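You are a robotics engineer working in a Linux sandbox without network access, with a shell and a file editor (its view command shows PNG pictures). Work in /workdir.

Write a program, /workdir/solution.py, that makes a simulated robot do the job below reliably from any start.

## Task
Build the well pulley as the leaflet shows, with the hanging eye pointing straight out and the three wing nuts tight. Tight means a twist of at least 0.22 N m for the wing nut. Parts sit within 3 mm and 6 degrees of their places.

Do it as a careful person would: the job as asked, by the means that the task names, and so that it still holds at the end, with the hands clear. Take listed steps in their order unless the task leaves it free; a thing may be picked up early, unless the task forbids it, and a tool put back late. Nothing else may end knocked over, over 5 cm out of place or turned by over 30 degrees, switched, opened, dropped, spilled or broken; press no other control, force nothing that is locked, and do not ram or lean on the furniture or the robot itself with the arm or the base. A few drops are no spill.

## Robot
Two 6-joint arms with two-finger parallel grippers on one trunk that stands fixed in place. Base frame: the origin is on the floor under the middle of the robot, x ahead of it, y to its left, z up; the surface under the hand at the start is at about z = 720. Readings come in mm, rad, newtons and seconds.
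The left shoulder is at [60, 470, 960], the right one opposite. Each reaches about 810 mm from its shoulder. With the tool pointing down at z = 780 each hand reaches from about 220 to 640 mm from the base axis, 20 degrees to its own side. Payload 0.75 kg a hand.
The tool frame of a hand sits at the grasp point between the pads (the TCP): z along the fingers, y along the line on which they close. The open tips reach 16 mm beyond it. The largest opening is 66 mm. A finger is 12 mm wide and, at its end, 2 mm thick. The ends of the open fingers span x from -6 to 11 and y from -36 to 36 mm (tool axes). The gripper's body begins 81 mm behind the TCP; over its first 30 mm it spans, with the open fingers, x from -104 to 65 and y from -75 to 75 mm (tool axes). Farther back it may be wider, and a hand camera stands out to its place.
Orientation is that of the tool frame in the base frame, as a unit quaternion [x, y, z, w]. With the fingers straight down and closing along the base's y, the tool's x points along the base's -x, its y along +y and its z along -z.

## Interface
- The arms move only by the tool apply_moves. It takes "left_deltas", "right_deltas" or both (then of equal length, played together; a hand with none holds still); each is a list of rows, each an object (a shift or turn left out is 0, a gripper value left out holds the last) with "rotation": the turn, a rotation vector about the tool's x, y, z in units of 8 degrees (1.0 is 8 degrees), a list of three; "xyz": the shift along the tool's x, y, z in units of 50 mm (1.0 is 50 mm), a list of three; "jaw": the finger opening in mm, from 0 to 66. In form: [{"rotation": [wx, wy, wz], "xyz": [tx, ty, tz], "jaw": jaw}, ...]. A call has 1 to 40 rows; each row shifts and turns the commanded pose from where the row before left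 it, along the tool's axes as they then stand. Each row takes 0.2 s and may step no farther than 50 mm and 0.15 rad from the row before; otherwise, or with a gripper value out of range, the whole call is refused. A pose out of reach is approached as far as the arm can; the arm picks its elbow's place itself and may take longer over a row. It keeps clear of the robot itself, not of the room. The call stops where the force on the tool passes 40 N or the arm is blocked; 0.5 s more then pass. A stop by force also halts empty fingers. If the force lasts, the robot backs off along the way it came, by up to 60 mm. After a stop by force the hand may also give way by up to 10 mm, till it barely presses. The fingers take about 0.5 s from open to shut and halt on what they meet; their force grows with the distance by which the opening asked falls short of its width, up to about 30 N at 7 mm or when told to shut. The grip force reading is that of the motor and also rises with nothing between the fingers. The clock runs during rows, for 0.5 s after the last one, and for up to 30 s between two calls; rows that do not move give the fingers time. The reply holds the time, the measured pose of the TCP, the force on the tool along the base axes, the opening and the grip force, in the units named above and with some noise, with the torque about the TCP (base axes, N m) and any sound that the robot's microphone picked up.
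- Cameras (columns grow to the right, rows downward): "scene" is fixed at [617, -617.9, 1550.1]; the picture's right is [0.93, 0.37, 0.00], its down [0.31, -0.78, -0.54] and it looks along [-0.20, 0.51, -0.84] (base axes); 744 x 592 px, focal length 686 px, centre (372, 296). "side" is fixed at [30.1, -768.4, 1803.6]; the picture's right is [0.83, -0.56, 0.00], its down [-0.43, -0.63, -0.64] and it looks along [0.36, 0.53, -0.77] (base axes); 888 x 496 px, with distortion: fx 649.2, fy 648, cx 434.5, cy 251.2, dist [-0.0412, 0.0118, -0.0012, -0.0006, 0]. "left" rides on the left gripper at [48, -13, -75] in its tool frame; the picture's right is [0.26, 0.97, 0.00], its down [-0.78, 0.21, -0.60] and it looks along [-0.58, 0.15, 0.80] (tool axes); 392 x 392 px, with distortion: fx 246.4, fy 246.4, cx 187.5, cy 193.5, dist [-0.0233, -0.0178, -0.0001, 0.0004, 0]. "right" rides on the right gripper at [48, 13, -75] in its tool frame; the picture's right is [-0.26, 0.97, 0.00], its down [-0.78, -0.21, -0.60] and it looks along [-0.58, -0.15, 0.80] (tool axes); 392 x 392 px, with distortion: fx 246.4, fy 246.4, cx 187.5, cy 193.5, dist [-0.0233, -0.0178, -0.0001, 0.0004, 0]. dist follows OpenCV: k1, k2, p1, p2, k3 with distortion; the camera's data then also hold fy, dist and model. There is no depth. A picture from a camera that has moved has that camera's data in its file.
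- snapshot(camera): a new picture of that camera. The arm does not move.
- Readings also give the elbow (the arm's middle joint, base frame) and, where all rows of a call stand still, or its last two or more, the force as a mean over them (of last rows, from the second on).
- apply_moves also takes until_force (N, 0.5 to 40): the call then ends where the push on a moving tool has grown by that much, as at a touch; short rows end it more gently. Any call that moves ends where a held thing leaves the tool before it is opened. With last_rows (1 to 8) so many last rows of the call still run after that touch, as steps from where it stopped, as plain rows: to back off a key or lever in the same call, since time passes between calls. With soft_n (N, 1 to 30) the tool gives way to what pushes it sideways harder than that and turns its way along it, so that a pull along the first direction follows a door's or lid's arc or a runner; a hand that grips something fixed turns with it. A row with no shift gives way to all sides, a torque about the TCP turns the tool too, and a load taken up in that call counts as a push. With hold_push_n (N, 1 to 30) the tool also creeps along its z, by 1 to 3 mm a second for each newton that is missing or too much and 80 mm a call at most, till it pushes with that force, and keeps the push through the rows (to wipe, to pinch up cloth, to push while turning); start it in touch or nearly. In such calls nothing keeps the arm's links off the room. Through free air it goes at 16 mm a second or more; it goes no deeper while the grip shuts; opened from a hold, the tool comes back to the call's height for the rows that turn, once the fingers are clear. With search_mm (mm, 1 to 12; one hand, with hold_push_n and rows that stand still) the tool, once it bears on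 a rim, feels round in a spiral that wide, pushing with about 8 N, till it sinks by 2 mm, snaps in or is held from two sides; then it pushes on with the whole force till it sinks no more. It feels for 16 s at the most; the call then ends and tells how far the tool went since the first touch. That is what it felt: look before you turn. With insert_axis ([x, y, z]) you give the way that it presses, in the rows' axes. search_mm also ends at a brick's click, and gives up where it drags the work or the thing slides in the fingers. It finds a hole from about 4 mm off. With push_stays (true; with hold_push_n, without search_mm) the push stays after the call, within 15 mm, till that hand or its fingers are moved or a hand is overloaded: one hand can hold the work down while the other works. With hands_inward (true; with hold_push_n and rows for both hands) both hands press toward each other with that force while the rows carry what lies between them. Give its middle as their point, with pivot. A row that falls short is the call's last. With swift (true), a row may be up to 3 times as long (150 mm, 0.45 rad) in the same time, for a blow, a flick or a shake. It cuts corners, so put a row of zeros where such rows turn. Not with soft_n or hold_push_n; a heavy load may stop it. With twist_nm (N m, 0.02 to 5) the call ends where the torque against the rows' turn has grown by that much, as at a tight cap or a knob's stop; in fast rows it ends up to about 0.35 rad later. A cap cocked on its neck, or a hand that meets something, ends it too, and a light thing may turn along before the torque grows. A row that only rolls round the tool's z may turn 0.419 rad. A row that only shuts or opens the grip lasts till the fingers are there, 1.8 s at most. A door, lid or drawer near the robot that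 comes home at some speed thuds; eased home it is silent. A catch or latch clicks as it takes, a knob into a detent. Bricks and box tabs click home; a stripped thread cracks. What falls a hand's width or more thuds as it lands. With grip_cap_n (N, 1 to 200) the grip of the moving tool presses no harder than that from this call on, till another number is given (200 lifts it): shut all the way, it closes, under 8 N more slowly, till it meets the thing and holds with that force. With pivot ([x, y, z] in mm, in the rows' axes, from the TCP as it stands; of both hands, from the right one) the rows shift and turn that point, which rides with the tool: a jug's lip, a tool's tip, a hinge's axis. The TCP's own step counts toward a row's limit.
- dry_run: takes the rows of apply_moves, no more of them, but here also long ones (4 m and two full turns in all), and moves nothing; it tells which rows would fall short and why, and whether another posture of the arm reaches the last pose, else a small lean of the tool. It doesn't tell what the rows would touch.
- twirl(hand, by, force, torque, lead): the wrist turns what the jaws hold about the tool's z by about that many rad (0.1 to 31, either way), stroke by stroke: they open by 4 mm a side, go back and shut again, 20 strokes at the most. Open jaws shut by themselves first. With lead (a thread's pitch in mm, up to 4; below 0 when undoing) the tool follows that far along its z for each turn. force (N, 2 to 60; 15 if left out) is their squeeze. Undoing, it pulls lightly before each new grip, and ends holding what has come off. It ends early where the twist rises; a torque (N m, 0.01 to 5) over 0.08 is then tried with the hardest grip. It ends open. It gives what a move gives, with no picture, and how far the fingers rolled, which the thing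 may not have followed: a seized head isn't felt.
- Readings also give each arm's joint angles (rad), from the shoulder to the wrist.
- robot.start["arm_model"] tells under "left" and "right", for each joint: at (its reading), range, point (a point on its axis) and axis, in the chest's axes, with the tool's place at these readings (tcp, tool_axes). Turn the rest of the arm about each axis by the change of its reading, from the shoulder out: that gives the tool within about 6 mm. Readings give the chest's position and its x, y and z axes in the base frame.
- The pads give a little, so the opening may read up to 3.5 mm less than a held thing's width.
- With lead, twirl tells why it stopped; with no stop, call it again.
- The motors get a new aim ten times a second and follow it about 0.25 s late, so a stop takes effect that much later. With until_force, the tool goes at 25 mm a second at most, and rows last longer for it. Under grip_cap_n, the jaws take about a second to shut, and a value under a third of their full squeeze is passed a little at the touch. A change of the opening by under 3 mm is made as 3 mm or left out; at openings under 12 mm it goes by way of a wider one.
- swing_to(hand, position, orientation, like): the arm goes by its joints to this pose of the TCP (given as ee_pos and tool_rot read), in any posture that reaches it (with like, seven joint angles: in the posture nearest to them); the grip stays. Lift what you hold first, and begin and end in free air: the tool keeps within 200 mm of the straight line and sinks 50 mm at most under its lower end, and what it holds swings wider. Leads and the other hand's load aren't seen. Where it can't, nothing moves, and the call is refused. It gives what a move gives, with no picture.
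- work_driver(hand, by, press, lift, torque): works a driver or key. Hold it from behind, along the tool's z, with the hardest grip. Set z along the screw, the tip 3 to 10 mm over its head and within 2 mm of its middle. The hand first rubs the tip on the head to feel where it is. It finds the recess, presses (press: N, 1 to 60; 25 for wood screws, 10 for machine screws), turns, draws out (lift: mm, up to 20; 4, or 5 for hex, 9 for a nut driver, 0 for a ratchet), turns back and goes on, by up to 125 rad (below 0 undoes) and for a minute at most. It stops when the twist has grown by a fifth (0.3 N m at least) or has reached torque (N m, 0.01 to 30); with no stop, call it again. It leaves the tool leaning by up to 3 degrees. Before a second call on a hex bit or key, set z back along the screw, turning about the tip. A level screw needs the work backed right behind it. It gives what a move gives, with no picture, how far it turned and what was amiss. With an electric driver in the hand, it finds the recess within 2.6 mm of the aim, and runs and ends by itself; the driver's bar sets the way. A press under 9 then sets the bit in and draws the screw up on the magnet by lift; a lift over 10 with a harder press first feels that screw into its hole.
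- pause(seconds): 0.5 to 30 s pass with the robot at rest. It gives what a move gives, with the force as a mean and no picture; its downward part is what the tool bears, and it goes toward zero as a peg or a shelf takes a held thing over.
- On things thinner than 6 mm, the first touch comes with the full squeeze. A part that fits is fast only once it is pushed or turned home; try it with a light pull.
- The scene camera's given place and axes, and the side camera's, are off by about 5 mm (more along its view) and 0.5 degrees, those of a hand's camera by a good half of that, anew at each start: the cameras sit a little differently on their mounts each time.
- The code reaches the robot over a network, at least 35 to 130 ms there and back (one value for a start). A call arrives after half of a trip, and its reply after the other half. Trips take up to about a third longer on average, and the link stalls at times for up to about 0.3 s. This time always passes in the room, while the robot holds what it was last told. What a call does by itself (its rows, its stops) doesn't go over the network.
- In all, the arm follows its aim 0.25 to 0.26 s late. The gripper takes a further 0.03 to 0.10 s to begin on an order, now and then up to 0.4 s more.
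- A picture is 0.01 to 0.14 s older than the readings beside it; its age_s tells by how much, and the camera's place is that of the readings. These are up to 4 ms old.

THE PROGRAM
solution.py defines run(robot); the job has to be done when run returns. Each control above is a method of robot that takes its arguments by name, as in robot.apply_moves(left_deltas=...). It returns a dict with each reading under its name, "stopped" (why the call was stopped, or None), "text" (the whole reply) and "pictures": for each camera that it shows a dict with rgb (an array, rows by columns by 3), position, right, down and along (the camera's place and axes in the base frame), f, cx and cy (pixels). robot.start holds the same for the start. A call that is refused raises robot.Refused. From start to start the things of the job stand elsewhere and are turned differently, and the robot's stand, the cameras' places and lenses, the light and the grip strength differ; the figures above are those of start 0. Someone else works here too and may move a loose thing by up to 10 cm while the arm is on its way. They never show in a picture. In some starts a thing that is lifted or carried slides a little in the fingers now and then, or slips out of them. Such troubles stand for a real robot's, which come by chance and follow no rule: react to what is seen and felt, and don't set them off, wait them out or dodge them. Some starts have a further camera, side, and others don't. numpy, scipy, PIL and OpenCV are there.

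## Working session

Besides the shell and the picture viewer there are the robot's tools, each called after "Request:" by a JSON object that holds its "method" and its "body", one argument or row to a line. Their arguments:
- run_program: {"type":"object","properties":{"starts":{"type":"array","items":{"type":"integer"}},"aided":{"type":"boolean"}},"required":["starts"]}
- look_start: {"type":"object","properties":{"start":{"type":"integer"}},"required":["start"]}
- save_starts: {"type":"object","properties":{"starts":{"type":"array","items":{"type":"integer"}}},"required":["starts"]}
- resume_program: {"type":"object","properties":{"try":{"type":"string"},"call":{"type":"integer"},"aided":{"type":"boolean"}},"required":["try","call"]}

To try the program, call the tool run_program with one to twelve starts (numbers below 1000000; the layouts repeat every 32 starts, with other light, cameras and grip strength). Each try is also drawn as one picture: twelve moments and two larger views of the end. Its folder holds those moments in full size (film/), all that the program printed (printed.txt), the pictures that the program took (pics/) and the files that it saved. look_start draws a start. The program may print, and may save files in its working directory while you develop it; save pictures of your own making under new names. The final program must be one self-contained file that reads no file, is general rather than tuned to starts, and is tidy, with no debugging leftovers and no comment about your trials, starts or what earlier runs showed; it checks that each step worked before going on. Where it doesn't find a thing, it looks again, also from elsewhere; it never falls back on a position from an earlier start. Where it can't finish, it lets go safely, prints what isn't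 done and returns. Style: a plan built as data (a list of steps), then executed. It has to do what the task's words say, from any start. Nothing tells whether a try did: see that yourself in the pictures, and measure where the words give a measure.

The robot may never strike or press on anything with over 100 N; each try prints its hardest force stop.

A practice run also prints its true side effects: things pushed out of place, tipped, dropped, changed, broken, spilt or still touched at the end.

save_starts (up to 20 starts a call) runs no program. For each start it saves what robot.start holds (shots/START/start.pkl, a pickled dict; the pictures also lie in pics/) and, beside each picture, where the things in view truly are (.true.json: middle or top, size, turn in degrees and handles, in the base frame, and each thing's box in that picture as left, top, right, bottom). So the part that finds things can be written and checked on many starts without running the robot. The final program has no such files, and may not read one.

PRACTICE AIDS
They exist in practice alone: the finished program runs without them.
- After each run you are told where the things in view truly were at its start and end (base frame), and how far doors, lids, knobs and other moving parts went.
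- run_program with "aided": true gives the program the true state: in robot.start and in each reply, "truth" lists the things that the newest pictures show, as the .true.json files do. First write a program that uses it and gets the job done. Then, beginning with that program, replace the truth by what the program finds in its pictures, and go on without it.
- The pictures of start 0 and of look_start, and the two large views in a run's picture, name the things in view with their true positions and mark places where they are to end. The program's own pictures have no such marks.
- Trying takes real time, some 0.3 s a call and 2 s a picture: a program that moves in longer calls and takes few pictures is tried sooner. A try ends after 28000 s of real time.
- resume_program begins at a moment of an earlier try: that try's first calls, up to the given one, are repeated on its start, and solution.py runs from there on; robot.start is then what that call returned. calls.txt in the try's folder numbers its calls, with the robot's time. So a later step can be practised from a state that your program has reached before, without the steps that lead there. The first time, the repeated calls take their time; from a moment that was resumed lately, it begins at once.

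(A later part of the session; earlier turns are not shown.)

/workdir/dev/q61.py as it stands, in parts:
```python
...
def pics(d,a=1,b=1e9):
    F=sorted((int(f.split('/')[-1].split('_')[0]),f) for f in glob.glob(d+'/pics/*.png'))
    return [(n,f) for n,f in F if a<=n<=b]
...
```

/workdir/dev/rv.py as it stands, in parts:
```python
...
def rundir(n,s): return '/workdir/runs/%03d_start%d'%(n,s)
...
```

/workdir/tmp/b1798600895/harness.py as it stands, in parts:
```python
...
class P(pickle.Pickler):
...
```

```bash
cd /workdir; cmp solution.py tmp/solution_036.py && echo same; ls runs/037_start420 | head; ls runs/037_start420/pics | wc -l; tail -5 runs/037_start420/calls.txt | cut -c1-400; ls dev | tr '\n' ' '; cat dev/q61.py | head -60
```

```text
same
calls.txt
film
film.png
pics
printed.txt
solution.py
848
2540 3834.3 s apply_moves
2541 3836.1 s apply_moves
2542 3837.3 s apply_moves
2543 3841.0 s apply_moves
2544 3848.1 s apply_moves
an1.py build.py cal1.py col.py e1.py e2.py e3.py ed1.py ed10.py ed2.py ed3.py ed4.py ed5.py ed6.py ed7.py ed8.py ed9.py f1.py f2.py f3.py f4.py fit0.py harness.py joints.py kin.py lib.py mk.sh offline.py ortho0.py q.py q2.py q20.py q21.py q22.py q23.py q24.py q25.py q26.py q27.py q28.py q29.py q3.py q30.py q31.py q32.py q33.py q34.py q35.py q36.py q37.py q38.py q39.py q4.py q40.py q41.py q42.py q43.py q44.py q45.py q46.py q47.py q48.py q49.py q5.py q50.py q51.py q52.py q53.py q54.py q55.py q56.py q57.py q6.py q60.py q61.py q62.py q63.py q64.py q65.py q66.py q67.py q68.py q69.py q7.py q70.py q71.py q8.py r39.sh ramp.py rv.py shapefit.py sub.py t.py t1.py vis0.py # replays the pictures of an unaided run
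from rv import *
def pics(d,a=1,b=1e9):
    F=sorted((int(f.split('/')[-1].split('_')[0]),f) for f in glob.glob(d+'/pics/*.png'))
    return [(n,f) for n,f in F if a<=n<=b]
def feed(rig,f,jaw=66):
    j=json.load(open(f[:-3]+'json'));j['rgb']=cv2.imread(f)[...,::-1].copy();hand=rig.hands[f[:-4].split('_')[-1]]
    rig._note_joints(hand,hand.inverse(camera_pose(j)@hand.mount.inv()))
    v=View(hand.name,j,rig.joints(),{n:jaw for n in rig.hands},hand.gains);rig.tracker.mask_fingers(v);return v
def fresh(s):
    return Builder(Fake(pickle.load(open(f'/workdir/shots/{s}/start.pkl','rb'))))
def calibrated(r,s):
    rig=fresh(s);P=pics(rundir(r,s));views=[feed(rig,f) for n,f in P[:12]];rig.balance(views);rig.find_grounds(views);return rig
if __name__=='__main__':
    d=rundir(35,400);rig=calibrated(35,400);T=rig.tracker
    for t in T.known(): print(t.kind,t.pose.p,t.pose.yaw/DEG)
    T.put(rig.base,flat((423,-105,725),-102*DEG),(2,2,.1,.001,.001,.02))
    for t in (rig.mat,rig.parts_board,rig.wheel_board): T.doubt(t,3*SHOVE)
    free=lambda k:next(t for t in rig.all(k) if t.pose is None)
    for seat,yaw in [(WHEEL,33),(SLEEVE,0),(EYE,0),(TOP_STRAP,0),(EYE_NUT,-21),(WHEEL_NUT,-9),(SLEEVE_NUT,-20)]:
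        t=free(seat.kind);T.put(t,seat.pose(yaw=yaw*DEG),SEATED,rig.base);rig.seated[seat]=t
    ims=[]
    for n,f in pics(d,1596):
        hub=n in (1635,1711,1797,1885,1969,2051,2140,2228,2311)
        v=feed(rig,f,27 if hub else 62);hand=rig.hands[v.name]
        sup=rig.refit([v],rig.base,np.outer((.5,2,5),SHOVE),.55)
        tool=rig.base.pose.inv()@hand.tool
        if hub or n%5==0: print(n,v.name,'sup %.2f'%sup,'PAD',tool.out(PAD),'tips z',[round(tool.out(TIP+Y*s*7)[2],1) for s in(-1,1)],'tilt %.0f'%(hand.tool.tilt/DEG),'read z %.1f'%hand.forward(hand.q).out(PAD)[2],'base',rig.base.pose.p,'q',(hand.q/DEG).round(0),'mount',hand.errors[22:25])
        if hub: ims.append(overlay(v,[(t.shape,rig.where(t)) for t in T.known()]+T.fingers(v.name,v),2,(rig.stud(WHEEL_NUT),220)))
    tile(ims,3)
    for h in rig.hands.values(): print(h.name,np.round(h.errors/h.SPREAD,1))
```

View /workdir/runs/037_start420/film.png

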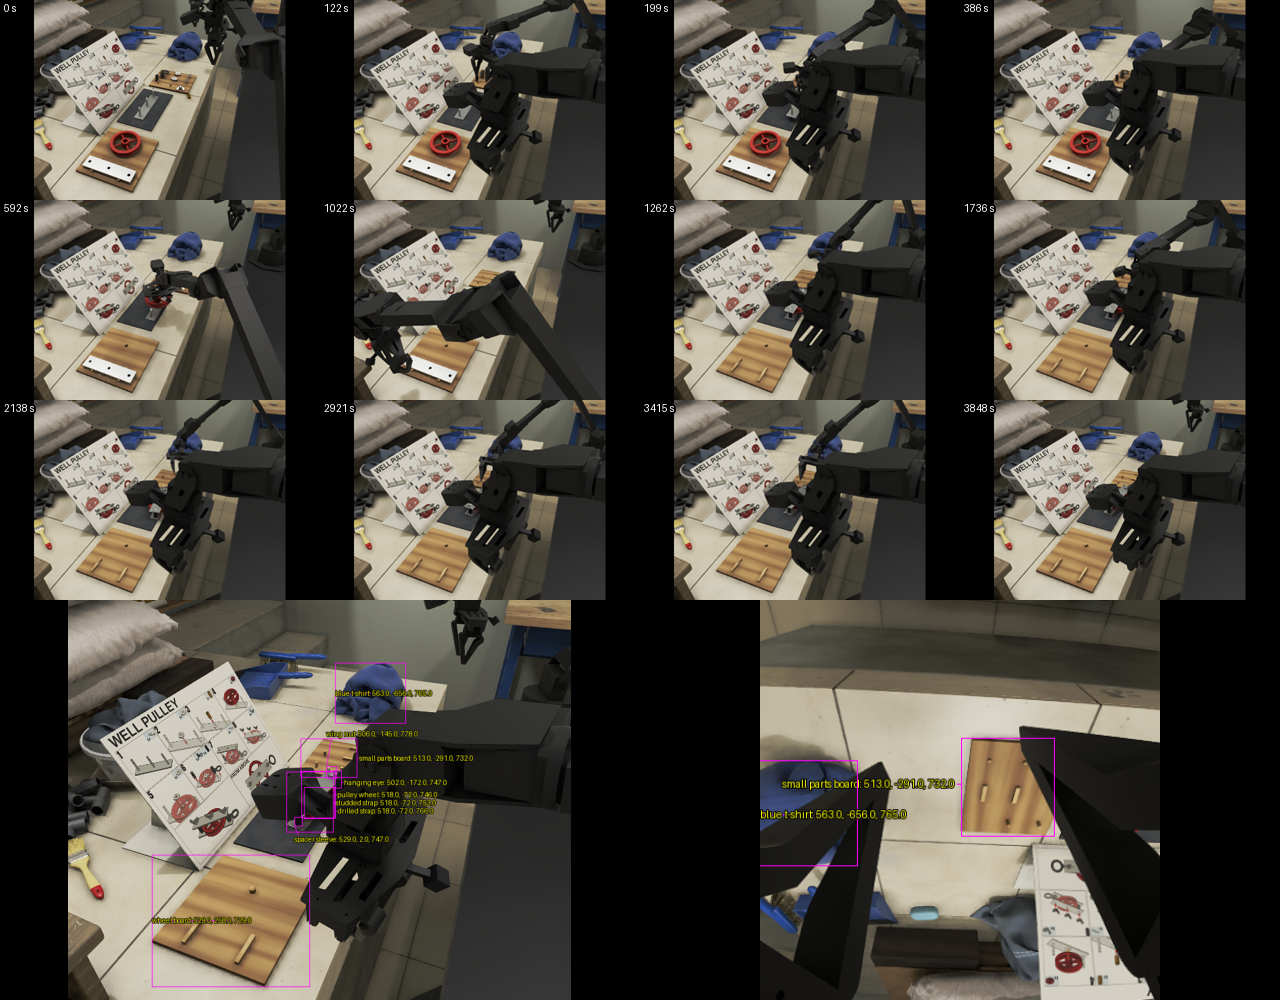

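```bash
cd /workdir; cat src/p4*.py src/p2*.py
```

```text
# -------------------------------------------------------------------------------------------------------- motion

class Trouble(Exception):
    """A step went wrong; the message says what was seen or felt."""


class Hand(Arm):
    """An arm with its command. Friction leaves each joint short of its aim, so the aim is made to lead it."""

    FRICTION = vec(0.14, 1.1, 0.45, 0.2, 0.2, 0.2) * DEG
    SCATTER = vec(0.03, 0.12, 0.08, 0.08, 0.06, 0.1) * DEG
    LEAST_STEP = vec(0.012, 0.05, 0.05, 0.04, 0.035, 0.1) * DEG

    def __init__(self, start, name):
        super().__init__(start, name)
        self.q = self.inverse(self.read(start))
        self.aim = self.q.copy()
        self.way = np.zeros(6)                              # the direction in which each joint was last sent
        self.drag = np.c_[np.zeros(6), self.FRICTION]       # for each joint: the lead's middle and its half width
        self.drag_cov = np.array([np.diag([(0.3 * DEG + 0.2 * f) ** 2, (0.2 * f) ** 2]) for f in self.FRICTION])
        self.width = self.gripped = start[f"{name}_grip_width"]
        self.sent, self.travel = np.zeros(6, bool), 0.0     # the joints that the last move sent, and its length
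        self.grip_force = start[f"{name}_finger_force"]
        self.force = vec(*start[f"{name}_ft_force"])
        self.torque = vec(*start[f"{name}_wrist_torque"])
        self.gains = np.ones(3)                             # these take the colour cast out of the camera's pictures

    @property
    def tool(self):
        return self.true(self.q)

    def lead(self, q, way):
        return self.drag[:, 0] + self.drag[:, 1] * way + vec(0, -0.8 * DEG * self.load(q)[0], 0, 0, 0, 0)

    def learn(self, sent, travel):
        """Learns the leads from where the joints that were sent have come to rest in free air."""
        misses = self.aim - self.q - self.lead(self.q, self.way)
        for j in np.flatnonzero(sent):
            cov, row = self.drag_cov[j], vec(1, self.way[j])
            cov[0, 0] += self.SCATTER[j] ** 2 * (0.7 + travel / 20)
            gain = cov @ row / (row @ cov @ row + self.SCATTER[j] ** 2)
            self.drag[j] += gain * np.clip(misses[j], -1.5 * DEG, 1.5 * DEG)
            cov -= np.outer(gain, row @ cov)
        self.drag[:, 1] = np.clip(self.drag[:, 1], 0.4 * self.FRICTION, 2 * self.FRICTION)

    def aims_for(self, path):
        """The aims that make the joints follow a path, and which joints it moves."""
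        aims, aim, here, sent = [], self.aim, self.q.copy(), np.zeros(6, bool)
        for q in path:
            moves = np.abs(q - here) > self.LEAST_STEP
            self.way[moves] = np.sign(q - here)[moves]
            here[moves] = q[moves]
            aim = np.where(moves, np.clip(q + self.lead(q, self.way), self.LOW - 0.04, self.HIGH + 0.025), aim)
            aims.append(aim)
            sent |= moves
        return aims, sent

    def rows_for(self, aims):
        """The rows that take the command through these aims; a step that is too long for a row is halved."""
        rows, aims = [], list(aims)
        while aims:
            change, step = np.abs(aims[0] - self.aim), self.forward(self.aim).inv() @ self.forward(aims[0])
            if change.max() > 0.41 or norm(step.p) > 46 or (change[:5].max() > 1e-9 and norm(rotvec(step.R)) > 0.145):
                aims.insert(0, (self.aim + aims[0]) / 2)
            else:
                rows.append({"xyz": (step.p / 50).round(6).tolist(), "rotation": (rotvec(step.R) / (8 * DEG)).round(6).tolist()})
                self.aim = aims.pop(0)
        return rows

    def restart(self):
        """After a call that ended early, the command lies where the tool is."""
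        self.aim, self.way = self.q.copy(), np.zeros(6)
        self.unsettle()

    def unsettle(self):
        """Has the leads learnt anew, as when the load has changed."""
        self.drag_cov[:, 0, 0] += (0.5 * self.FRICTION) ** 2

    def correction(self, goal, point, slack):
        """Joints that bring a point of the tool to its place at goal, sparing the stiff joints where they can.

        Slack is the error that matters little: sideways, in height and in angle. The place goes before the angle.
        """
        tool, twists = self.true(self.q, twists=True)
        jacobian = twists[:, :6].copy()
        jacobian[:3] -= skew(tool.R @ point) @ jacobian[3:]
        weights = 1 / np.repeat(slack, (2, 1, 3))
        turn = rotvec(goal.R @ tool.R.T)
        error = np.r_[goal.out(point) - tool.out(point), unit(turn) * min(norm(turn), 4 * DEG)] * weights
        jacobian *= weights[:, None]
        used = np.ones(6, bool)
        for _ in range(6):
            step = np.zeros(6)
            a = jacobian[:, used]
            step[used] = np.linalg.solve(a.T @ a + np.diag((6 * self.FRICTION[used] / DEG) ** 2), a.T @ error)
            least = self.LEAST_STEP * np.where(step * self.way < 0, vec(1.5, 3, 3, 1.5, 1.5, 2), 1.01)
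            barred = np.where(step > 0, self.q + step > self.HIGH, self.q + step < self.LOW)
            short = np.where(used, np.abs(step) / least * ~barred, np.inf)
            if short.min() >= 1:
                break
            used[short.argmin()] = False
        return self.q + step * used


class Rig:
    """The robot with its two hands and what is known of the room."""

    def __init__(self, robot, kinds):
        self.robot = robot
        self.hands = {name: Hand(robot.start, name) for name in ("left", "right")}
        self.left, self.right = self.hands.values()
        self.tracker = Tracker(self.hands, kinds)
        self.reply = robot.start

    def joints(self):
        return {name: hand.q for name, hand in self.hands.items()}

    def where(self, thing):
        return self.tracker.pose_of(thing, self.joints())

    def _note_joints(self, hand, q):
        before, after = hand.forward(hand.q), hand.forward(q)
        hand.q = q
        travel = norm(after.p - before.p) + 100 * norm(rotvec(after.R @ before.R.T))
        self.tracker.arm_moved(hand.name, travel)
        return travel

    def note(self, reply):
        self.reply = reply
        for name, hand in self.hands.items():
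            hand.width, hand.grip_force = reply[f"{name}_grip_width"], reply[f"{name}_finger_force"]
            hand.force, hand.torque = vec(*reply[f"{name}_ft_force"]), vec(*reply[f"{name}_wrist_torque"])
            hand.travel = self._note_joints(hand, hand.inverse(hand.read(reply)))

    def send(self, hand, rows, **options):
        for first in range(0, len(rows), 40):
            try:
                self.note(self.robot.apply_moves(**{f"{hand.name}_deltas": rows[first:first + 40]}, **options))
                why = self.reply["stopped"] or next((why for key, why in self.reply.items() if "out of reach" in key), None)
            except self.robot.Refused as refusal:
                why = refusal
            if why:
                hand.restart()
                # A stop sets the command to the measured pose; else a swing to that pose does.
                if why is not self.reply["stopped"]:
                    with suppress(self.robot.Refused):
                        self.robot.swing_to(hand=hand.name, position=self.reply[f"{hand.name}_ee_pos"],
                                            orientation=self.reply[f"{hand.name}_tool_rot"])
                raise Trouble(f"the {hand.name} hand did not get there: {why}")

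    def follow(self, hand, path, jaw=None, rest=1, free=True):
        """Takes the joints along a path, a row for each of its points. In free air the leads are learnt."""
        aims, hand.sent = hand.aims_for(path)
        rows = hand.rows_for(aims) + [{} for _ in range(rest)]
        if jaw is not None:
            rows[0]["jaw"] = float(jaw)
        self.send(hand, rows)
        if free:
            hand.learn(hand.sent, hand.travel)

    def straight(self, hand, goal, pace=20.0, **options):
        """Takes the tool in a straight line to a true pose, at about pace mm a row."""
        start = hand.tool
        length = norm(goal.p - start.p) + 200 * norm(rotvec(goal.R @ start.R.T))
        self.follow(hand, [hand.solve(start.toward(goal, share)) for share in eased(length / pace)], **options)

    def settle(self, hand, goal, point=Z * 14, within=(0.4, 1.0), tries=8, free=True):
        """Corrects the tool till a point of it is within so many mm of its place, sideways and in height."""
        for attempt in range(tries + 1):
            miss = hand.tool.out(point) - goal.out(point)
            turned = norm(rotvec(goal.R @ hand.tool.R.T))
            if norm(miss[:2]) < within[0] and abs(miss[2]) < within[1] and turned < 2 * DEG:
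                return True
            if attempt < tries:
                self.follow(hand, [hand.correction(goal, point, (within[0] / 2, within[1], 0.8 * DEG))], free=free)
        return False

    def relax(self, hand, back=0.7):
        """Takes the push out of an arm where it stands, and pulls back by a share of what its friction holds."""
        hand.way *= -back
        self.send(hand, hand.rows_for([hand.q + hand.lead(hand.q, hand.way)]))

    def set_jaw(self, hand, width, **options):
        self.send(hand, [{"jaw": float(width)}, {}], **options)

    def view(self, hand):
        picture = self.robot.snapshot(camera=hand.name)["pictures"][hand.name]
        self._note_joints(hand, hand.inverse(camera_pose(picture) @ hand.mount.inv()))
        view = View(hand.name, picture, self.joints(), {name: each.width for name, each in self.hands.items()}, hand.gains)
        self.tracker.mask_fingers(view)
        return view

    def look(self, hand, things=None):
        view = self.view(hand)
        self.tracker.update([view], things)
        return view


def eased(steps):
    """Shares of a way, from the first step to 1, with shorter steps at both ends."""
    if steps < 2.5:
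        return np.linspace(0, 1, int(steps) + 2)[1:]
    t = np.linspace(0, 1, int(steps * 1.3) + 3)[1:]
    return 0.4 * t + 0.6 * t * t * (3 - 2 * t)


# ------------------------------------------------------------------------------------------------------ the arms

DOWN = np.diag([-1.0, 1.0, -1.0])


def hand_axes(yaw, tilt=0.0, lean=0.0):
    """Fingers down with the camera looking along yaw; tilt lifts the tips that way, lean lifts them to the left."""
    return rot(Z * yaw) @ rot(-Y * tilt) @ rot(X * lean) @ DOWN


def finger_solids(side):
    """One finger of the shut gripper in tool axes."""
    blade = [(-1.5, 0, 16), (8, 0, 16), (-1.5, 2, 16), (8, 2, 16), (-17, 0, -52), (22, 0, -52),
             (-17, 22, -52), (22, 22, -52)]
    root = box((42, 34, 38), (3, 17, -62))
    return [np.array(blade, float) * (1, side, 1), root * (1, side, 1)]


FINGERS = {side: Shape(finger_solids(side)) for side in (-1, 1)}
BODY = Shape([box((56, 150, 32), (0, 0, -96)), box((50, 70, 45), (40, 0, -103)), box((90, 56, 55), (-60, 0, -122)),
              rod((0, 0, -110), (0, 0, -235), 42)], step=8)


class Arm:
    """The geometry of one arm. Joints: waist, shoulder, elbow, forearm roll, wrist pitch, wrist roll."""

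    LOW = vec(-2.6, -0.9, 0.26, -2.9, 0.25, -2.98)
    HIGH = vec(2.6, 1.39, 2.7, 2.9, 2.12, 2.98)
    # How far each error of the arm is expected to lie from zero.
    SPREAD = np.r_[vec(1.5, 0.6, 0.7, 3.8, 1.8, 3.0) * DEG,      # joint offsets
                   vec(0.3, 0.3, 0.3) * DEG,                      # sag of shoulder, elbow and wrist
                   5.0, 2.0, 1.0, vec(0.15, 0.15) * DEG,          # place and lean of the base
                   1.0, 1.0,                                      # lengths of the links
                   vec(0.4, 0.4, 0.4), vec(0.1, 0.1, 0.1) * DEG,  # what is left, which changes as the arm moves
                   vec(2, 2, 2), vec(0.3, 0.3, 0.3) * DEG]        # the camera on its mount
    REST, MOUNT = slice(16, 22), slice(22, 28)

    def __init__(self, start, name):
        model = start["arm_model"][name]
        points = np.array(model["point"])
        self.name = name
        self.shoulder = vec(*start["chest position"]) + points[1] @ np.array(start["chest axes"])
        self.upper, self.fore = norm(points[3] - points[1]), norm(points[5] - points[3])
        self.palm = norm(model["tcp"] - points[5])
        self.mount = self.read(start).inv() @ camera_pose(start["pictures"][name])
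        self.errors = np.zeros(len(self.SPREAD))

    def read(self, reply):
        return Pose(vec(*reply[f"{self.name}_ee_pos"]), quaternion_matrix(reply[f"{self.name}_tool_rot"]))

    def chain(self, q):
        """The tool's pose, and a point on and the direction of each joint's axis."""
        waist = rot(Z * q[0])
        upper, fore = waist @ rot(Y * q[1]), waist @ rot(Y * (q[1] + q[2]))
        pitched = fore @ rot(Z * q[3]) @ rot(Y * q[4])
        elbow = self.shoulder + self.upper * upper[:, 2]
        wrist = elbow + self.fore * fore[:, 2]
        tool = Pose(wrist + self.palm * pitched[:, 2], pitched @ rot(Z * q[5]))
        return (tool, np.array([self.shoulder, self.shoulder, elbow, wrist, wrist, wrist]),
                np.array([Z, waist[:, 1], waist[:, 1], fore[:, 2], pitched[:, 1], pitched[:, 2]]))

    def forward(self, q):
        return self.chain(q)[0]

    def inverse(self, tool):
        """The joints that the readings would show at this pose; out of reach, the elbow comes out straight."""
        x, y, z = np.moveaxis(tool.p - self.palm * tool.axis - self.shoulder, -1, 0)
        cosine = (x * x + y * y + z * z - self.upper ** 2 - self.fore ** 2) / (2 * self.upper * self.fore)
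        waist, elbow = np.arctan2(y, x), np.arccos(np.clip(cosine, -1, 1))
        shoulder = (np.arctan2(np.hypot(x, y), z)
                    - np.arctan2(self.fore * np.sin(elbow), self.upper + self.fore * np.cos(elbow)))
        side = np.stack([-np.sin(waist), np.cos(waist), 0 * x], -1)
        fore = np.sin(shoulder + elbow)[..., None] * cross(side, Z) + np.cos(shoulder + elbow)[..., None] * Z
        W = np.stack([cross(side, fore), side, fore], -2) @ tool.R
        return np.stack([waist, shoulder, elbow, np.arctan2(W[..., 1, 2], W[..., 0, 2]),
                         np.arccos(np.clip(W[..., 2, 2], -1, 1)), np.arctan2(W[..., 2, 1], -W[..., 2, 0])], -1)

    @staticmethod
    def load(q):
        """Gravity's torque on shoulder, elbow and wrist, as shares of the greatest."""
        wrist = np.sin(q[1] + q[2]) * np.cos(q[4]) + np.cos(q[1] + q[2]) * np.sin(q[4]) * np.cos(q[3])
        elbow = 0.8 * np.sin(q[1] + q[2]) + 0.2 * wrist
        return vec(0.6 * np.sin(q[1]) + 0.4 * elbow, elbow, wrist)

    def offsets(self, q):
        offsets = self.errors[:6].copy()
        offsets[[1, 2, 4]] += self.errors[6:9] * self.load(q)
        return offsets

    def true(self, q, twists=False):
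        """Where the tool truly is at these readings; with twists, also how that changes with each error."""
        tool, points, axes = self.chain(q + self.offsets(q))
        joints = np.vstack([cross(axes, tool.p - points).T, axes.T])
        small = np.zeros((6, 13))
        small[:3, :3] = np.eye(3)
        small[:, 3:5] = np.vstack([-skew(tool.p - self.shoulder), np.eye(3)])[:, :2]
        small[:3, 5], small[:3, 6] = unit(points[2] - points[1]), axes[3]
        small[:, 7:] = np.eye(6)
        tool = tool.nudged(small @ self.errors[9:22])
        return (tool, np.hstack([joints, joints[:, [1, 2, 4]] * self.load(q), small])) if twists else tool

    def true_mount(self):
        return self.mount.nudged(self.errors[self.MOUNT])

    def solve(self, tool):
        """The readings at which the tool truly has this pose."""
        aim = tool
        for _ in range(3):
            q = self.inverse(aim)
            q = q - self.offsets(q)
            aim = tool @ self.true(q).inv() @ aim if q[2] > 0.1 else aim
        return q

    def reaches(self, q):
        return bool(np.all(q >= self.LOW) and np.all(q <= self.HIGH))

    def strain(self, tools):
        """How awkward each pose of a stack is for the arm; infinite where it has no room left to correct itself."""
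        q = self.inverse(tools) - self.errors[:6]
        spare = np.minimum((q - self.LOW) / vec(0.05, 0.05, 0.13, 0.3, 0.07, 0.12),
                           (self.HIGH - q) / vec(0.05, 0.03, 0.1, 0.3, 0.1, 0.12)).min(-1)
        over = np.maximum(0, np.stack([1.5 * (0.7 - q[..., 2]), 2.5 * (0.55 - q[..., 4]), 2 * (q[..., 4] - 1.8),
                                       0.6 * (np.abs(q[..., 3]) - 1.3), 0.3 * (np.abs(q[..., 5]) - 1.6), 12 * (1 - spare)]))
        tilts = np.arccos(np.clip(-tools.axis[..., 2], -1, 1))
        return np.where(spare > 0.25, (tilts / (45 * DEG)) ** 2 + over.sum(0), np.inf)
```

```bash
cd /workdir/dev; cat rv.py; python3 - <<'E'
import glob
F=sorted((int(f.split('/')[-1].split('_')[0]),f.split('_')[-1][0]) for f in glob.glob('/workdir/runs/037_start420/pics/*.png'))
print(' '.join('%d%s'%x for x in F if x[0]>1650))
E
cat ../src/p7*.py | sed -n 1,140p
```

```text
import sys;sys.path[:0]=['/workdir/tmp','/workdir/dev']
from harness import *
import glob
def rundir(n,s): return '/workdir/runs/%03d_start%d'%(n,s)
def shots(d):
    S,log=pickle.load(open(d+'/shots.pkl','rb'));F=sorted((f for f in glob.glob(d+'/pics/*.png') if '/000_' not in f),key=lambda f:int(f.split('/')[-1].split('_')[0]))
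    for s,f in zip(S[len(S)-len(F):] if len(F)<len(S) else S,F[-len(S):]): s.append(f)
    return S,log
def picture(d,S):
    v=S[0];v.rgb=cv2.imread(S[4])[...,::-1].copy();v.free=np.ones(v.rgb.shape[:2],np.uint8);return v
def crop(d,S,z=2,half=None,kind=None,pairs=True,pt=vec(2,0,20)):
    v=picture(d,S);c=S[2].out(pt)
    if kind: c=min((p.out(SHAPES[k].centre) for k,p in S[1] if k==kind),key=lambda p:norm(v.pixels(p)-190)+1000*(v.pose.into(p)[2]<0))
    return overlay(v,[(SHAPES[k],p) for k,p in S[1]] if pairs else [],z,(c,half) if half else None)
def show(items,z=2,n=4,half=None,**k):
    "items: (run, start, [shot numbers as in the log]) ..."
    ims=[]
    for r,s,idx in items:
        d=rundir(r,s);S=shots(d)[0]
        ims+=[crop(d,S[i-1],z,half,**k) for i in idx]
    tile(ims,n)
def calls(r,s,a,b,h='right'):
    for n,k,kw,x in shots(rundir(r,s))[1]:
        if a<=n<=b and k=='apply_moves':
            m=[key for key in kw if 'deltas' in key][0];h=m.split('_')[0]
            print(n,h[0],len(kw[m]),x[h+'_ee_pos'],'F',x[h+'_ft_force'],'w',x[h+'_grip_width'],np.round(x[h+'_joint angles'],2)[[0,1,3,4,5,6]].tolist(),(x['stopped'] or '')[:50])
def aims(r,s,a,b,h='right'):
    "commanded joints against measured ones, call by call"
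    st=pickle.load(open(glob.glob(f'/workdir/shots/{s%32}/start.pkl')[0],'rb'));arm=Arm(st,h);cmd=None
    for n,k,kw,x in shots(rundir(r,s))[1]:
        if cmd is None: cmd=arm.read(st)
        if k!='apply_moves' or h+'_deltas' not in kw: continue
        path=[]
        for row in kw[h+'_deltas']:
            cmd=cmd@Pose(vec(*row.get('xyz',(0,0,0)))*50,rot(vec(*row.get('rotation',(0,0,0)))*8*DEG));path.append(arm.inverse(cmd))
        q=arm.inverse(arm.read(x))
        if a<=n<=b:
            i=int(x['stopped'].split('row ')[1].split()[0])-1 if x['stopped'] and 'row ' in x['stopped'] else -1
            print(n,len(path),'q',(q/DEG).round(1),'aim-q',((path[i]-q)/DEG).round(1),'F',x[h+'_ft_force'],'w',x[h+'_grip_width'],(x['stopped'] or '')[11:70])
        if x['stopped']: cmd=arm.read(x)
import json
class Fake:
    Refused=RuntimeError
    def __init__(s,start): s.start=start
def start_of(d):
    if os.path.exists(d+'/start.pkl'): return pickle.load(open(d+'/start.pkl','rb'))
    return pickle.load(open('/workdir/shots/%d/start.pkl'%(int(d.split('start')[-1])%32),'rb'))
def refeed(rig,s):
    "a view rebuilt from a logged shot"
    w=s[0];pic=dict(rgb=cv2.imread(s[4])[...,::-1].copy(),position=w.pose.p,right=w.pose.R[:,0],down=w.pose.R[:,1],along=w.pose.R[:,2],f=w.f[0],fy=w.f[1],cx=w.middle[0]+.5,cy=w.middle[1]+.5,dist=w.dist)
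    for n,h in rig.hands.items(): rig._note_joints(h,w.joints[n])
    v=View(w.name,pic,w.joints,w.jaws);rig.tracker.mask_fingers(v);return v
def truths(L,upto=1e9):
    T={}
    for n,k,kw,x in L:
        if n<=upto:
            for t in x.get('truth',[]): T[t['name']]=t
    return T
def rig_at(r,st,shot,cls=None):
    "a builder whose things lie as at a logged shot"
    d=rundir(r,st);S,L=shots(d);rig=(cls or Builder)(Fake(start_of(d)));used=[]
    for k,p in S[shot-1][1]:
        t=next(t for t in rig.tracker.things if t.kind==k and t not in used);used.append(t);t.pose=p
    return rig
def rig_full(r,st,shot,cls=None,seats=()):
    "a builder as at a logged shot: arm errors fitted to the logged camera poses, parts on seats held by the base"
    d=rundir(r,st);S,L=shots(d);rig=rig_at(r,st,shot,cls);T=rig.tracker
    for t in T.things:
        if t.pose is not None: T.put(t,t.pose,(.5,.5,.2,.003,.003,.005))
    for name in rig.hands:
        mine=[s[0] for s in S[:shot] if s[0].name==name][-14:]
        for it in range(3):
            cov=T.cov.copy()
            for w in mine:
                v=copy.copy(w);tw=T.aim(v);rows=twist_about_origin(-v.pose.p)@tw
                for i in range(6):
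                    T.aim(v);miss=np.r_[w.pose.p-v.pose.p,rotvec(w.pose.R@v.pose.R.T)]
                    T._take_in(rows[i],miss[i],(1.5,.4*DEG)[i>2])
            if it<2: T.cov=cov
    for seat in seats:
        t=min((t for t in rig.all(seat.kind) if t.holder is None and t.pose is not None),key=lambda t:norm(t.pose.p-rig.stud(seat,seat.height)))
        T.put(t,rig.base.pose.inv()@t.pose,SEATED/2,rig.base);rig.seated[seat]=t
    return rig,S,L
STACK=[LOW_WASHER,BUSH,WHEEL,HIGH_WASHER,SLEEVE,EYE,TOP_STRAP]
def scatter(series,w=260,h=260,title=''):
    "series: (x,y,colour)"
    im=np.full((h,w,3),255,np.uint8);xs=np.concatenate([s[0] for s in series]);ys=np.concatenate([s[1] for s in series])
    x0,x1=np.percentile(xs,(.5,99.5));y0,y1=np.percentile(ys,(.5,99.5))
    f=lambda x,y:(int(10+(x-x0)/(x1-x0+1e-9)*(w-20)),int(h-20-(y-y0)/(y1-y0+1e-9)*(h-40)))
    cv2.line(im,f(x0,0),f(x1,0),(200,200,200));cv2.line(im,f(0,y0),f(0,y1),(200,200,200))
    for X_,Y_,c in series:
        for x,y in zip(X_,Y_): cv2.circle(im,f(x,y),1,c,-1)
    cv2.putText(im,'%s y %.2f..%.2f'%(title,y0,y1),(3,12),0,.4,(0,0,0));cv2.putText(im,'x %.2f..%.2f'%(x0,x1),(3,h-4),0,.4,(0,0,0));cv2.rectangle(im,(0,0),(w-1,h-1),(0,0,0))
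    return im
1652r 1665r 1668r 1671r 1673r 1693r 1696r 1701l 1703l 1725l 1729l 1736l 1743l 1748l 1753l 1759l 1765l 1771l 1774l 1779l 1785l 1792l 1799l 1804l 1809l 1815l 1821r 1823r 1826r 1828r 1832l 1834l 1851l 1855r 1857r 1871r 1914r 1915r 1918r 1920r 1931r 1949r 1950r 1955l 1960r 1962r 1964r 1981r 1986l 1988l 2011l 2032l 2033l 2036l 2038l 2062l 2080r 2082r 2084r 2089l 2094r 2096r 2108r 2113l 2115l 2138r 2140r 2142r 2147l 2151r 2153r 2168r 2173l 2175l 2199l 2232r 2234r 2236r 2241l 2245r 2247r 2259r 2264l 2266l 2283l 2307r 2309r 2311r 2316l 2320r 2322r 2336r 2341l 2343l 2360r 2362r 2364r 2369l 2374r 2376r 2391r 2396l 2398l 2421r 2423r 2425r 2430l 2434r 2436r 2450r 2455l 2457l 2476r 2478r 2480r 2485l 2489r 2491r 2503r 2508l 2510l 2557r 2559r 2561r 2566l 2570r 2572r 2587r 2592l 2594l


KINDS = ["mat", "parts board", "wheel board", "leaflet", "studded strap", "drilled strap", "wheel", "eye", "washer",
         "washer", "bush", "sleeve", "nut", "nut", "nut"]
HOMES = {"mat": KINDS[4:5], "wheel board": KINDS[5:7], "parts board": KINDS[7:]}
# Places from which the left hand surveys the table (the right one mirrors them): x, y, yaw and tilt in degrees.
RASTERS = [[(410, 430, -10, -5), (440, 290, 30, -5), (320, 270, -20, -5), (320, 110, 10, -5), (440, 120, -30, -5),
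            (390, 150, -25, 22)],
           [(310, 430, 20, -5), (450, 380, -50, -10), (380, 250, 0, 10), (450, 190, 50, -10), (340, 40, -10, 5),
            (420, 60, 0, 22)]]
WORK_AREA = vec(250, -540), vec(690, 520)
LOW_LEVELS, HIGH_LEVELS = (1, 8, 16), (25, 35, 47)
LARGE = ("studded strap", "drilled strap", "wheel")
FLAT = vec(1.5, 1.5, 0.1, 0.1, 0.1, 1.5)     # how free a thing is in its shifts and turns while it rests
PLAIN = 0.12        # the merit from which a sighting counts


class Scout(Rig):
    """Moves the hands about the room and finds the things in it."""

    def __init__(self, robot):
        super().__init__(robot, KINDS)
        self.mat, self.parts_board, self.wheel_board, self.leaflet, self.base = self.tracker.things[:5]
        self.shunned = []
        self.places = [Z * 0]     # where parts have been seen for sure
        self.refuted = []         # and where a closer look has shown none
        self.overviews = 0
        self.helper = None        # a hand that keeps its place while the other one works

    def other(self, hand):
        return self.left if hand is self.right else self.right

    def all(self, kind):
        return [thing for thing in self.tracker.things if thing.kind == kind]

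    def held(self, hand):
        return next((thing for thing in self.tracker.known() if thing.holder is hand), None)

    def with_parts(self, thing):
        return [thing] + [part for part in self.tracker.known() if part.holder is thing]

    def support(self, thing):
        """How much of the outline of a thing and the parts on it the last pictures bore out, as far as they showed it."""
        parts = self.with_parts(thing)
        return (1 + sum(part.shown * part.support for part in parts)) / (1 + sum(part.shown for part in parts))

    def refit(self, views, thing, doubts, good=0.45):
        """Fits pictures with ever more doubt about a thing till the fit is good, and keeps the best. Returns its support."""
        before, fits = self.tracker.state(), []
        for doubt in doubts:
            self.tracker.restore(before)
            self.tracker.doubt(thing, doubt)
            self.tracker.update(views)
            fits.append((self.support(thing) - 0.04 * len(fits), self.tracker.state()))
            if self.support(thing) > good:
                break
        self.tracker.restore(max(fits, key=lambda fit: fit[0])[1])
        return self.support(thing)

    def others(self, but):
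        """The known things, but for one and what it carries."""
        return [thing for thing in self.tracker.known() if but is None or but not in (thing, thing.holder)]

    def room(self, *without):
        """The known things. Beyond them to both sides, the table is taken to be cluttered."""
        pairs = [(thing.shape, self.where(thing)) for thing in self.tracker.known()
                 if not isinstance(thing.holder, Hand) and thing not in without]
        pairs.append((SHAPES["stand"], flat(Z * TABLE)))
        if self.helper:
            tool = self.helper.tool
            pairs += [(BODY, tool)] + [(shape, tool @ flat(Y * side * self.helper.width / 2)) for side, shape in FINGERS.items()]
        for side, board in ((1, self.wheel_board), (-1, self.parts_board)):
            if board.pose is not None:
                edge = max(side * board.pose.p[1] + 90, *(side * place[1] for place in self.places)) + 110
                pairs.append((SHAPES["clutter"], flat((board.pose.p[0] + 200, side * edge, TABLE), np.pi * (side < 0))))
        return Room(pairs, self.shunned)

    # Moving about

    def go(self, hand, q, jaw=None):
        thing = self.held(hand)
        # At full reach the shoulder barely lifts the studded strap, so that is carried low and slowly.
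        care = {"clearance": 4, "pace": 8} if thing is self.base else {}
        self.follow(hand, plan_way(hand, self.room(), q, thing and (thing.shape, thing.pose), **care), jaw)

    def park(self, hand):
        home = vec(0.25 if hand is self.right else -0.25, -0.25, 2.0, 0, 1.35, 0)
        if np.abs(hand.q - home).max() > 0.15:
            self.go(hand, home)

    def travel(self, hand, tool, jaw=None):
        """Takes a hand to a pose in free air or to a little short of it, with the other one out of the way unless it helps."""
        if not self.helper:
            self.park(self.other(hand))
        postures = (hand.solve(tool.shifted(-level(heading(tool.p - hand.shoulder)) * short)) for short in range(0, 13, 3))
        q = next(filter(hand.reaches, postures), None)
        try:
            if q is None:
                raise Trouble(f"the {hand.name} hand cannot reach {tool.p.round()}")
            self.go(hand, q, jaw)
        except Trouble:
            self.shunned.append(tool)
            raise

    def rise(self, hand, height):
        """Lifts a hand straight up, and draws it in where the arm would come out straight."""
        goal = hand.tool.shifted(Z * height)
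        for _ in range(12):
            if hand.reaches(hand.solve(goal)):
                break
            goal = goal.shifted(-Z * height / 20 - 2 * level(hand.q[0]))
        self.straight(hand, goal, 6)
        if hand.tool.p[2] < goal.p[2] - 8:
            self.straight(hand, goal, 6)

    # Finding

    def look_at(self, points, distance, but=None, hands=None):
        """Pictures of some points, each from another side; they also correct what is known of the other things."""
        views, sights = [], []
        for point in points:
            hand, tool, sight = plan_look(hands or self.hands.values(), self.room(but), point, distance, sights[-2:])
            if hand is not None:
                self.travel(hand, tool, None if self.held(hand) else 66)
                views.append(self.look(hand, self.others(but)))
                sights.append(sight)
        return views

    def look_over(self, centre, but=None):
        """Pictures of the table about a place, each time from other sides."""
        middle, turn = vec(*centre[:2], TABLE + 10), 0.6 * self.overviews
        self.overviews += 1
        return self.look_at([middle + 100 * level(turn + angle * DEG) for angle in (-135, -45, 45, 135)] + [middle], 215, but)

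    def raster(self, number):
        views = []
        for hand, side in ((self.left, 1), (self.right, -1)):
            for x, y, yaw, tilt in RASTERS[number % len(RASTERS)]:
                self.travel(hand, Pose(vec(x, side * y, 930), hand_axes(side * yaw * DEG, tilt * DEG)), 66)
                views.append(self.view(hand))
```

```bash
cd /workdir/dev; cat > q72.py <<'E'
from q61 import *
d=rundir(37,420);P=dict(pics(d));ims=[]
for n in (1955,1960,1962,1964,1986,1988,2011,2032,2033,2036,2038,2062,2094,2096,2115,2138,2153,2175,2199,2266):
    if n not in P: continue
    im=cv2.imread(P[n]);im=cv2.resize(im,(330,330));cv2.putText(im,'%d%s'%(n,P[n].split('_')[-1][0]),(5,20),0,.7,(0,255,255),2);ims.append(im)
while len(ims)%5: ims.append(0*ims[0])
cv2.imwrite('/workdir/tmp/v.png',np.vstack([np.hstack(ims[i:i+5]) for i in range(0,len(ims),5)]))
E
python3 q72.py; ls ../runs/037_start420/pics/ | tail -3; ls /workdir/shots | tr '\n' ' '; grep -n "def tile" -A8 harness.py lib.py | head -20
```

```text
993_right.png
997_right.json
997_right.png
0 1 10 11 12 13 14 15 16 17 18 19 2 20 21 22 23 24 25 26 27 28 29 3 30 31 4 400 401 406 5 6 7 8 9 harness.py:59:def tile(ims,n,f='/workdir/tmp/a.png'):
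harness.py-60-    h=max(i.shape[0] for i in ims);w=max(i.shape[1] for i in ims)
harness.py-61-    W=np.zeros((h*((len(ims)+n-1)//n),w*n,3),np.uint8)
harness.py-62-    for i,im in enumerate(ims): W[i//n*h:i//n*h+im.shape[0],i%n*w:i%n*w+im.shape[1]]=im
harness.py-63-    cv2.imwrite(f,W[...,::-1])
harness.py-64-SHOTS=[]
harness.py-65-def shot(rig,hand,things=None,fit=True):
harness.py-66-    v=rig.look(hand,things) if fit else rig.view(hand)
harness.py-67-    pairs=[(t.kind,rig.where(t)) for t in rig.tracker.known()]
--
lib.py:18:def tile(ims,n,f='/workdir/tmp/a.png'):
lib.py-19-    h=max(i.shape[0] for i in ims);w=max(i.shape[1] for i in ims)
lib.py-20-    W=np.zeros((h*((len(ims)+n-1)//n),w*n,3),np.uint8)
lib.py-21-    for i,im in enumerate(ims): W[i//n*h:i//n*h+im.shape[0],i%n*w:i%n*w+im.shape[1]]=im
lib.py-22-    cv2.imwrite(f,W[...,::-1])
lib.py-23-def oldlog(f):
lib.py-24-    L=pickle.load(open(f,'rb'));st=L[0][1];last=st;arms={h:Arm(st,h) for h in('left','right')};V=[]
lib.py-25-    for k,r,c in L[1:]:
lib.py-26-        if k!='snap': last=r;continue
```

View /workdir/tmp/v.png

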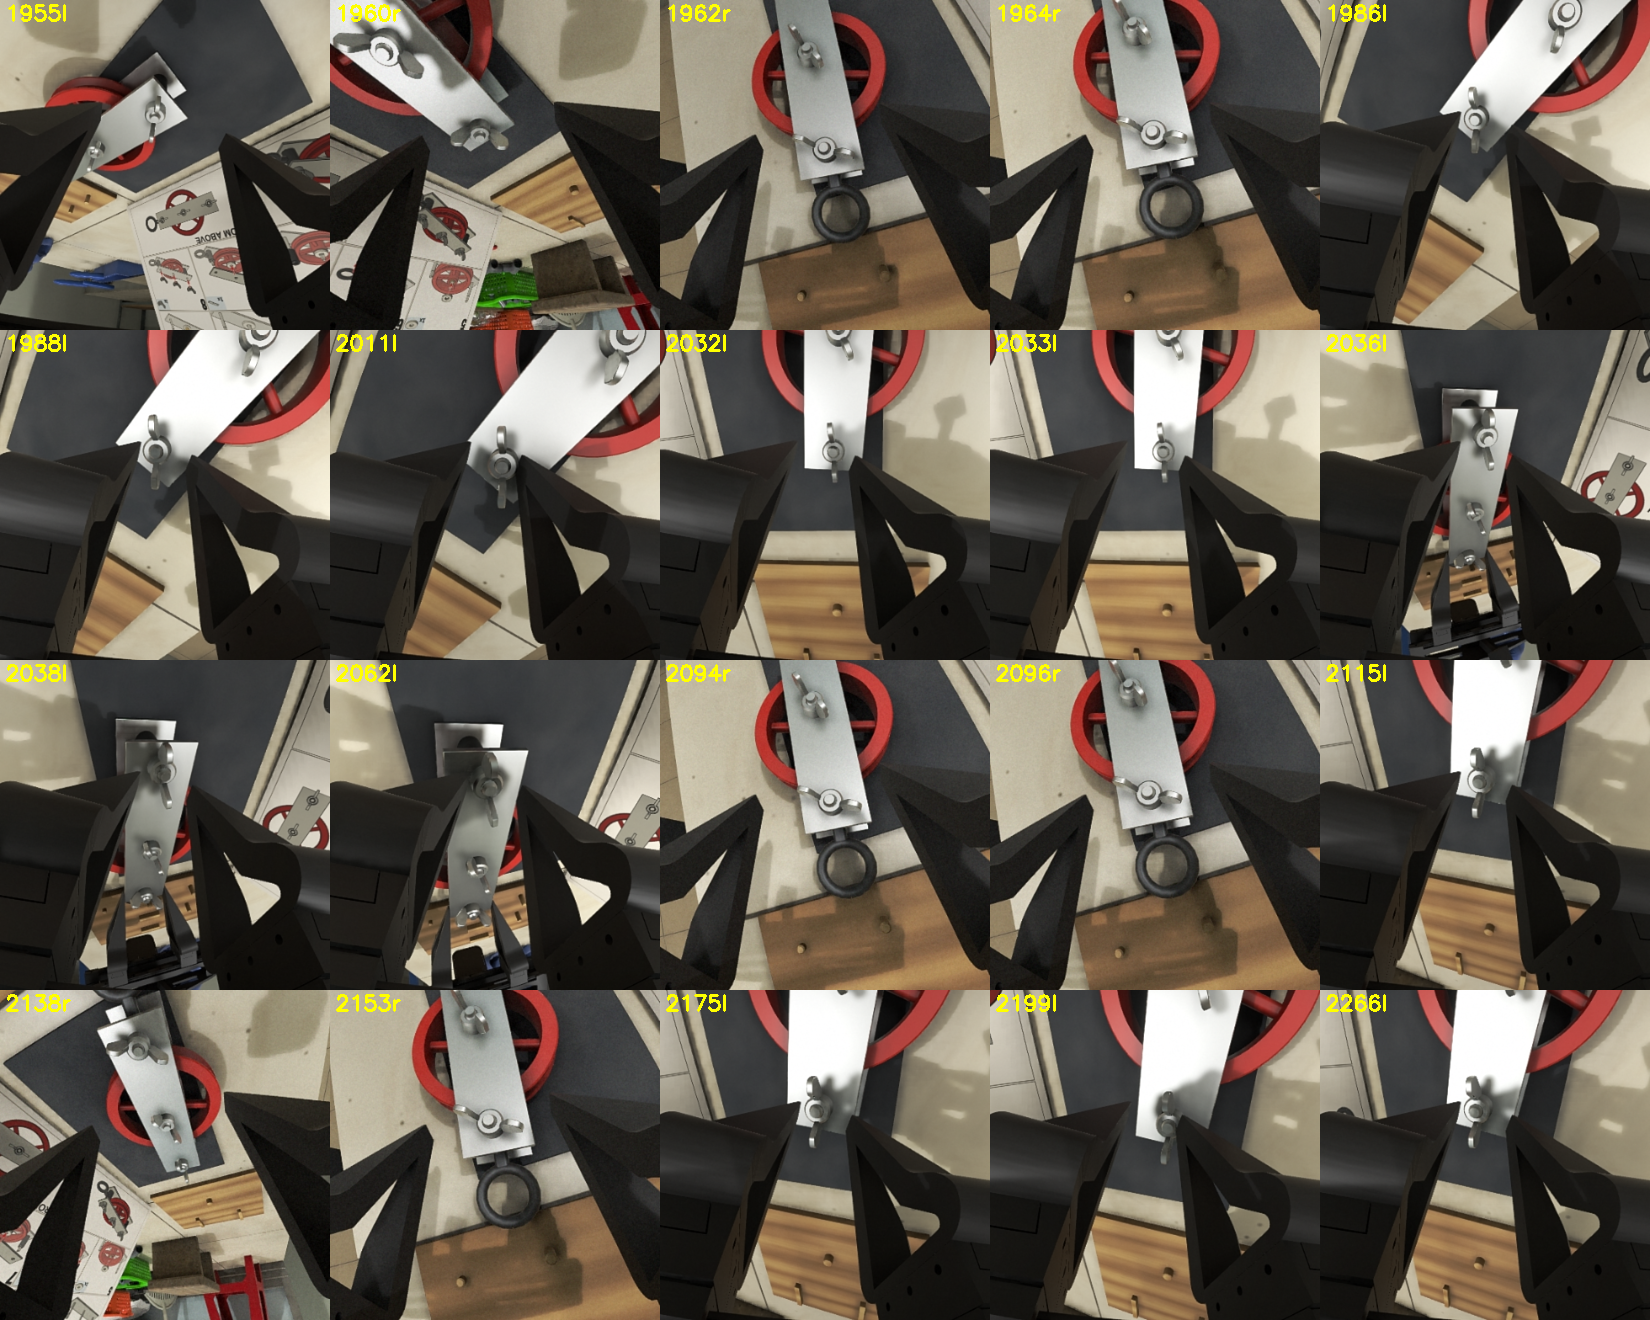

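Request:
{"method": "save_starts", "body": {
  "starts": [416,417,418,419,420,421,422,423]
}}

```text
shots/416: start.pkl, pics/000_scene.true.json, pics/000_right.true.json, pics/000_left.true.json, pics/000_side.true.json
shots/417: start.pkl, pics/000_scene.true.json, pics/000_right.true.json, pics/000_left.true.json, pics/000_side.true.json
shots/418: start.pkl, pics/000_scene.true.json, pics/000_right.true.json, pics/000_left.true.json, pics/000_side.true.json
shots/419: start.pkl, pics/000_scene.true.json, pics/000_right.true.json, pics/000_left.true.json, pics/000_side.true.json
shots/420: start.pkl, pics/000_scene.true.json, pics/000_right.true.json, pics/000_left.true.json, pics/000_side.true.json
shots/421: start.pkl, pics/000_scene.true.json, pics/000_right.true.json, pics/000_left.true.json, pics/000_side.true.json
shots/422: start.pkl, pics/000_scene.true.json, pics/000_right.true.json, pics/000_left.true.json, pics/000_side.true.json
shots/423: start.pkl, pics/000_scene.true.json, pics/000_right.true.json, pics/000_left.true.json, pics/000_side.true.json
```

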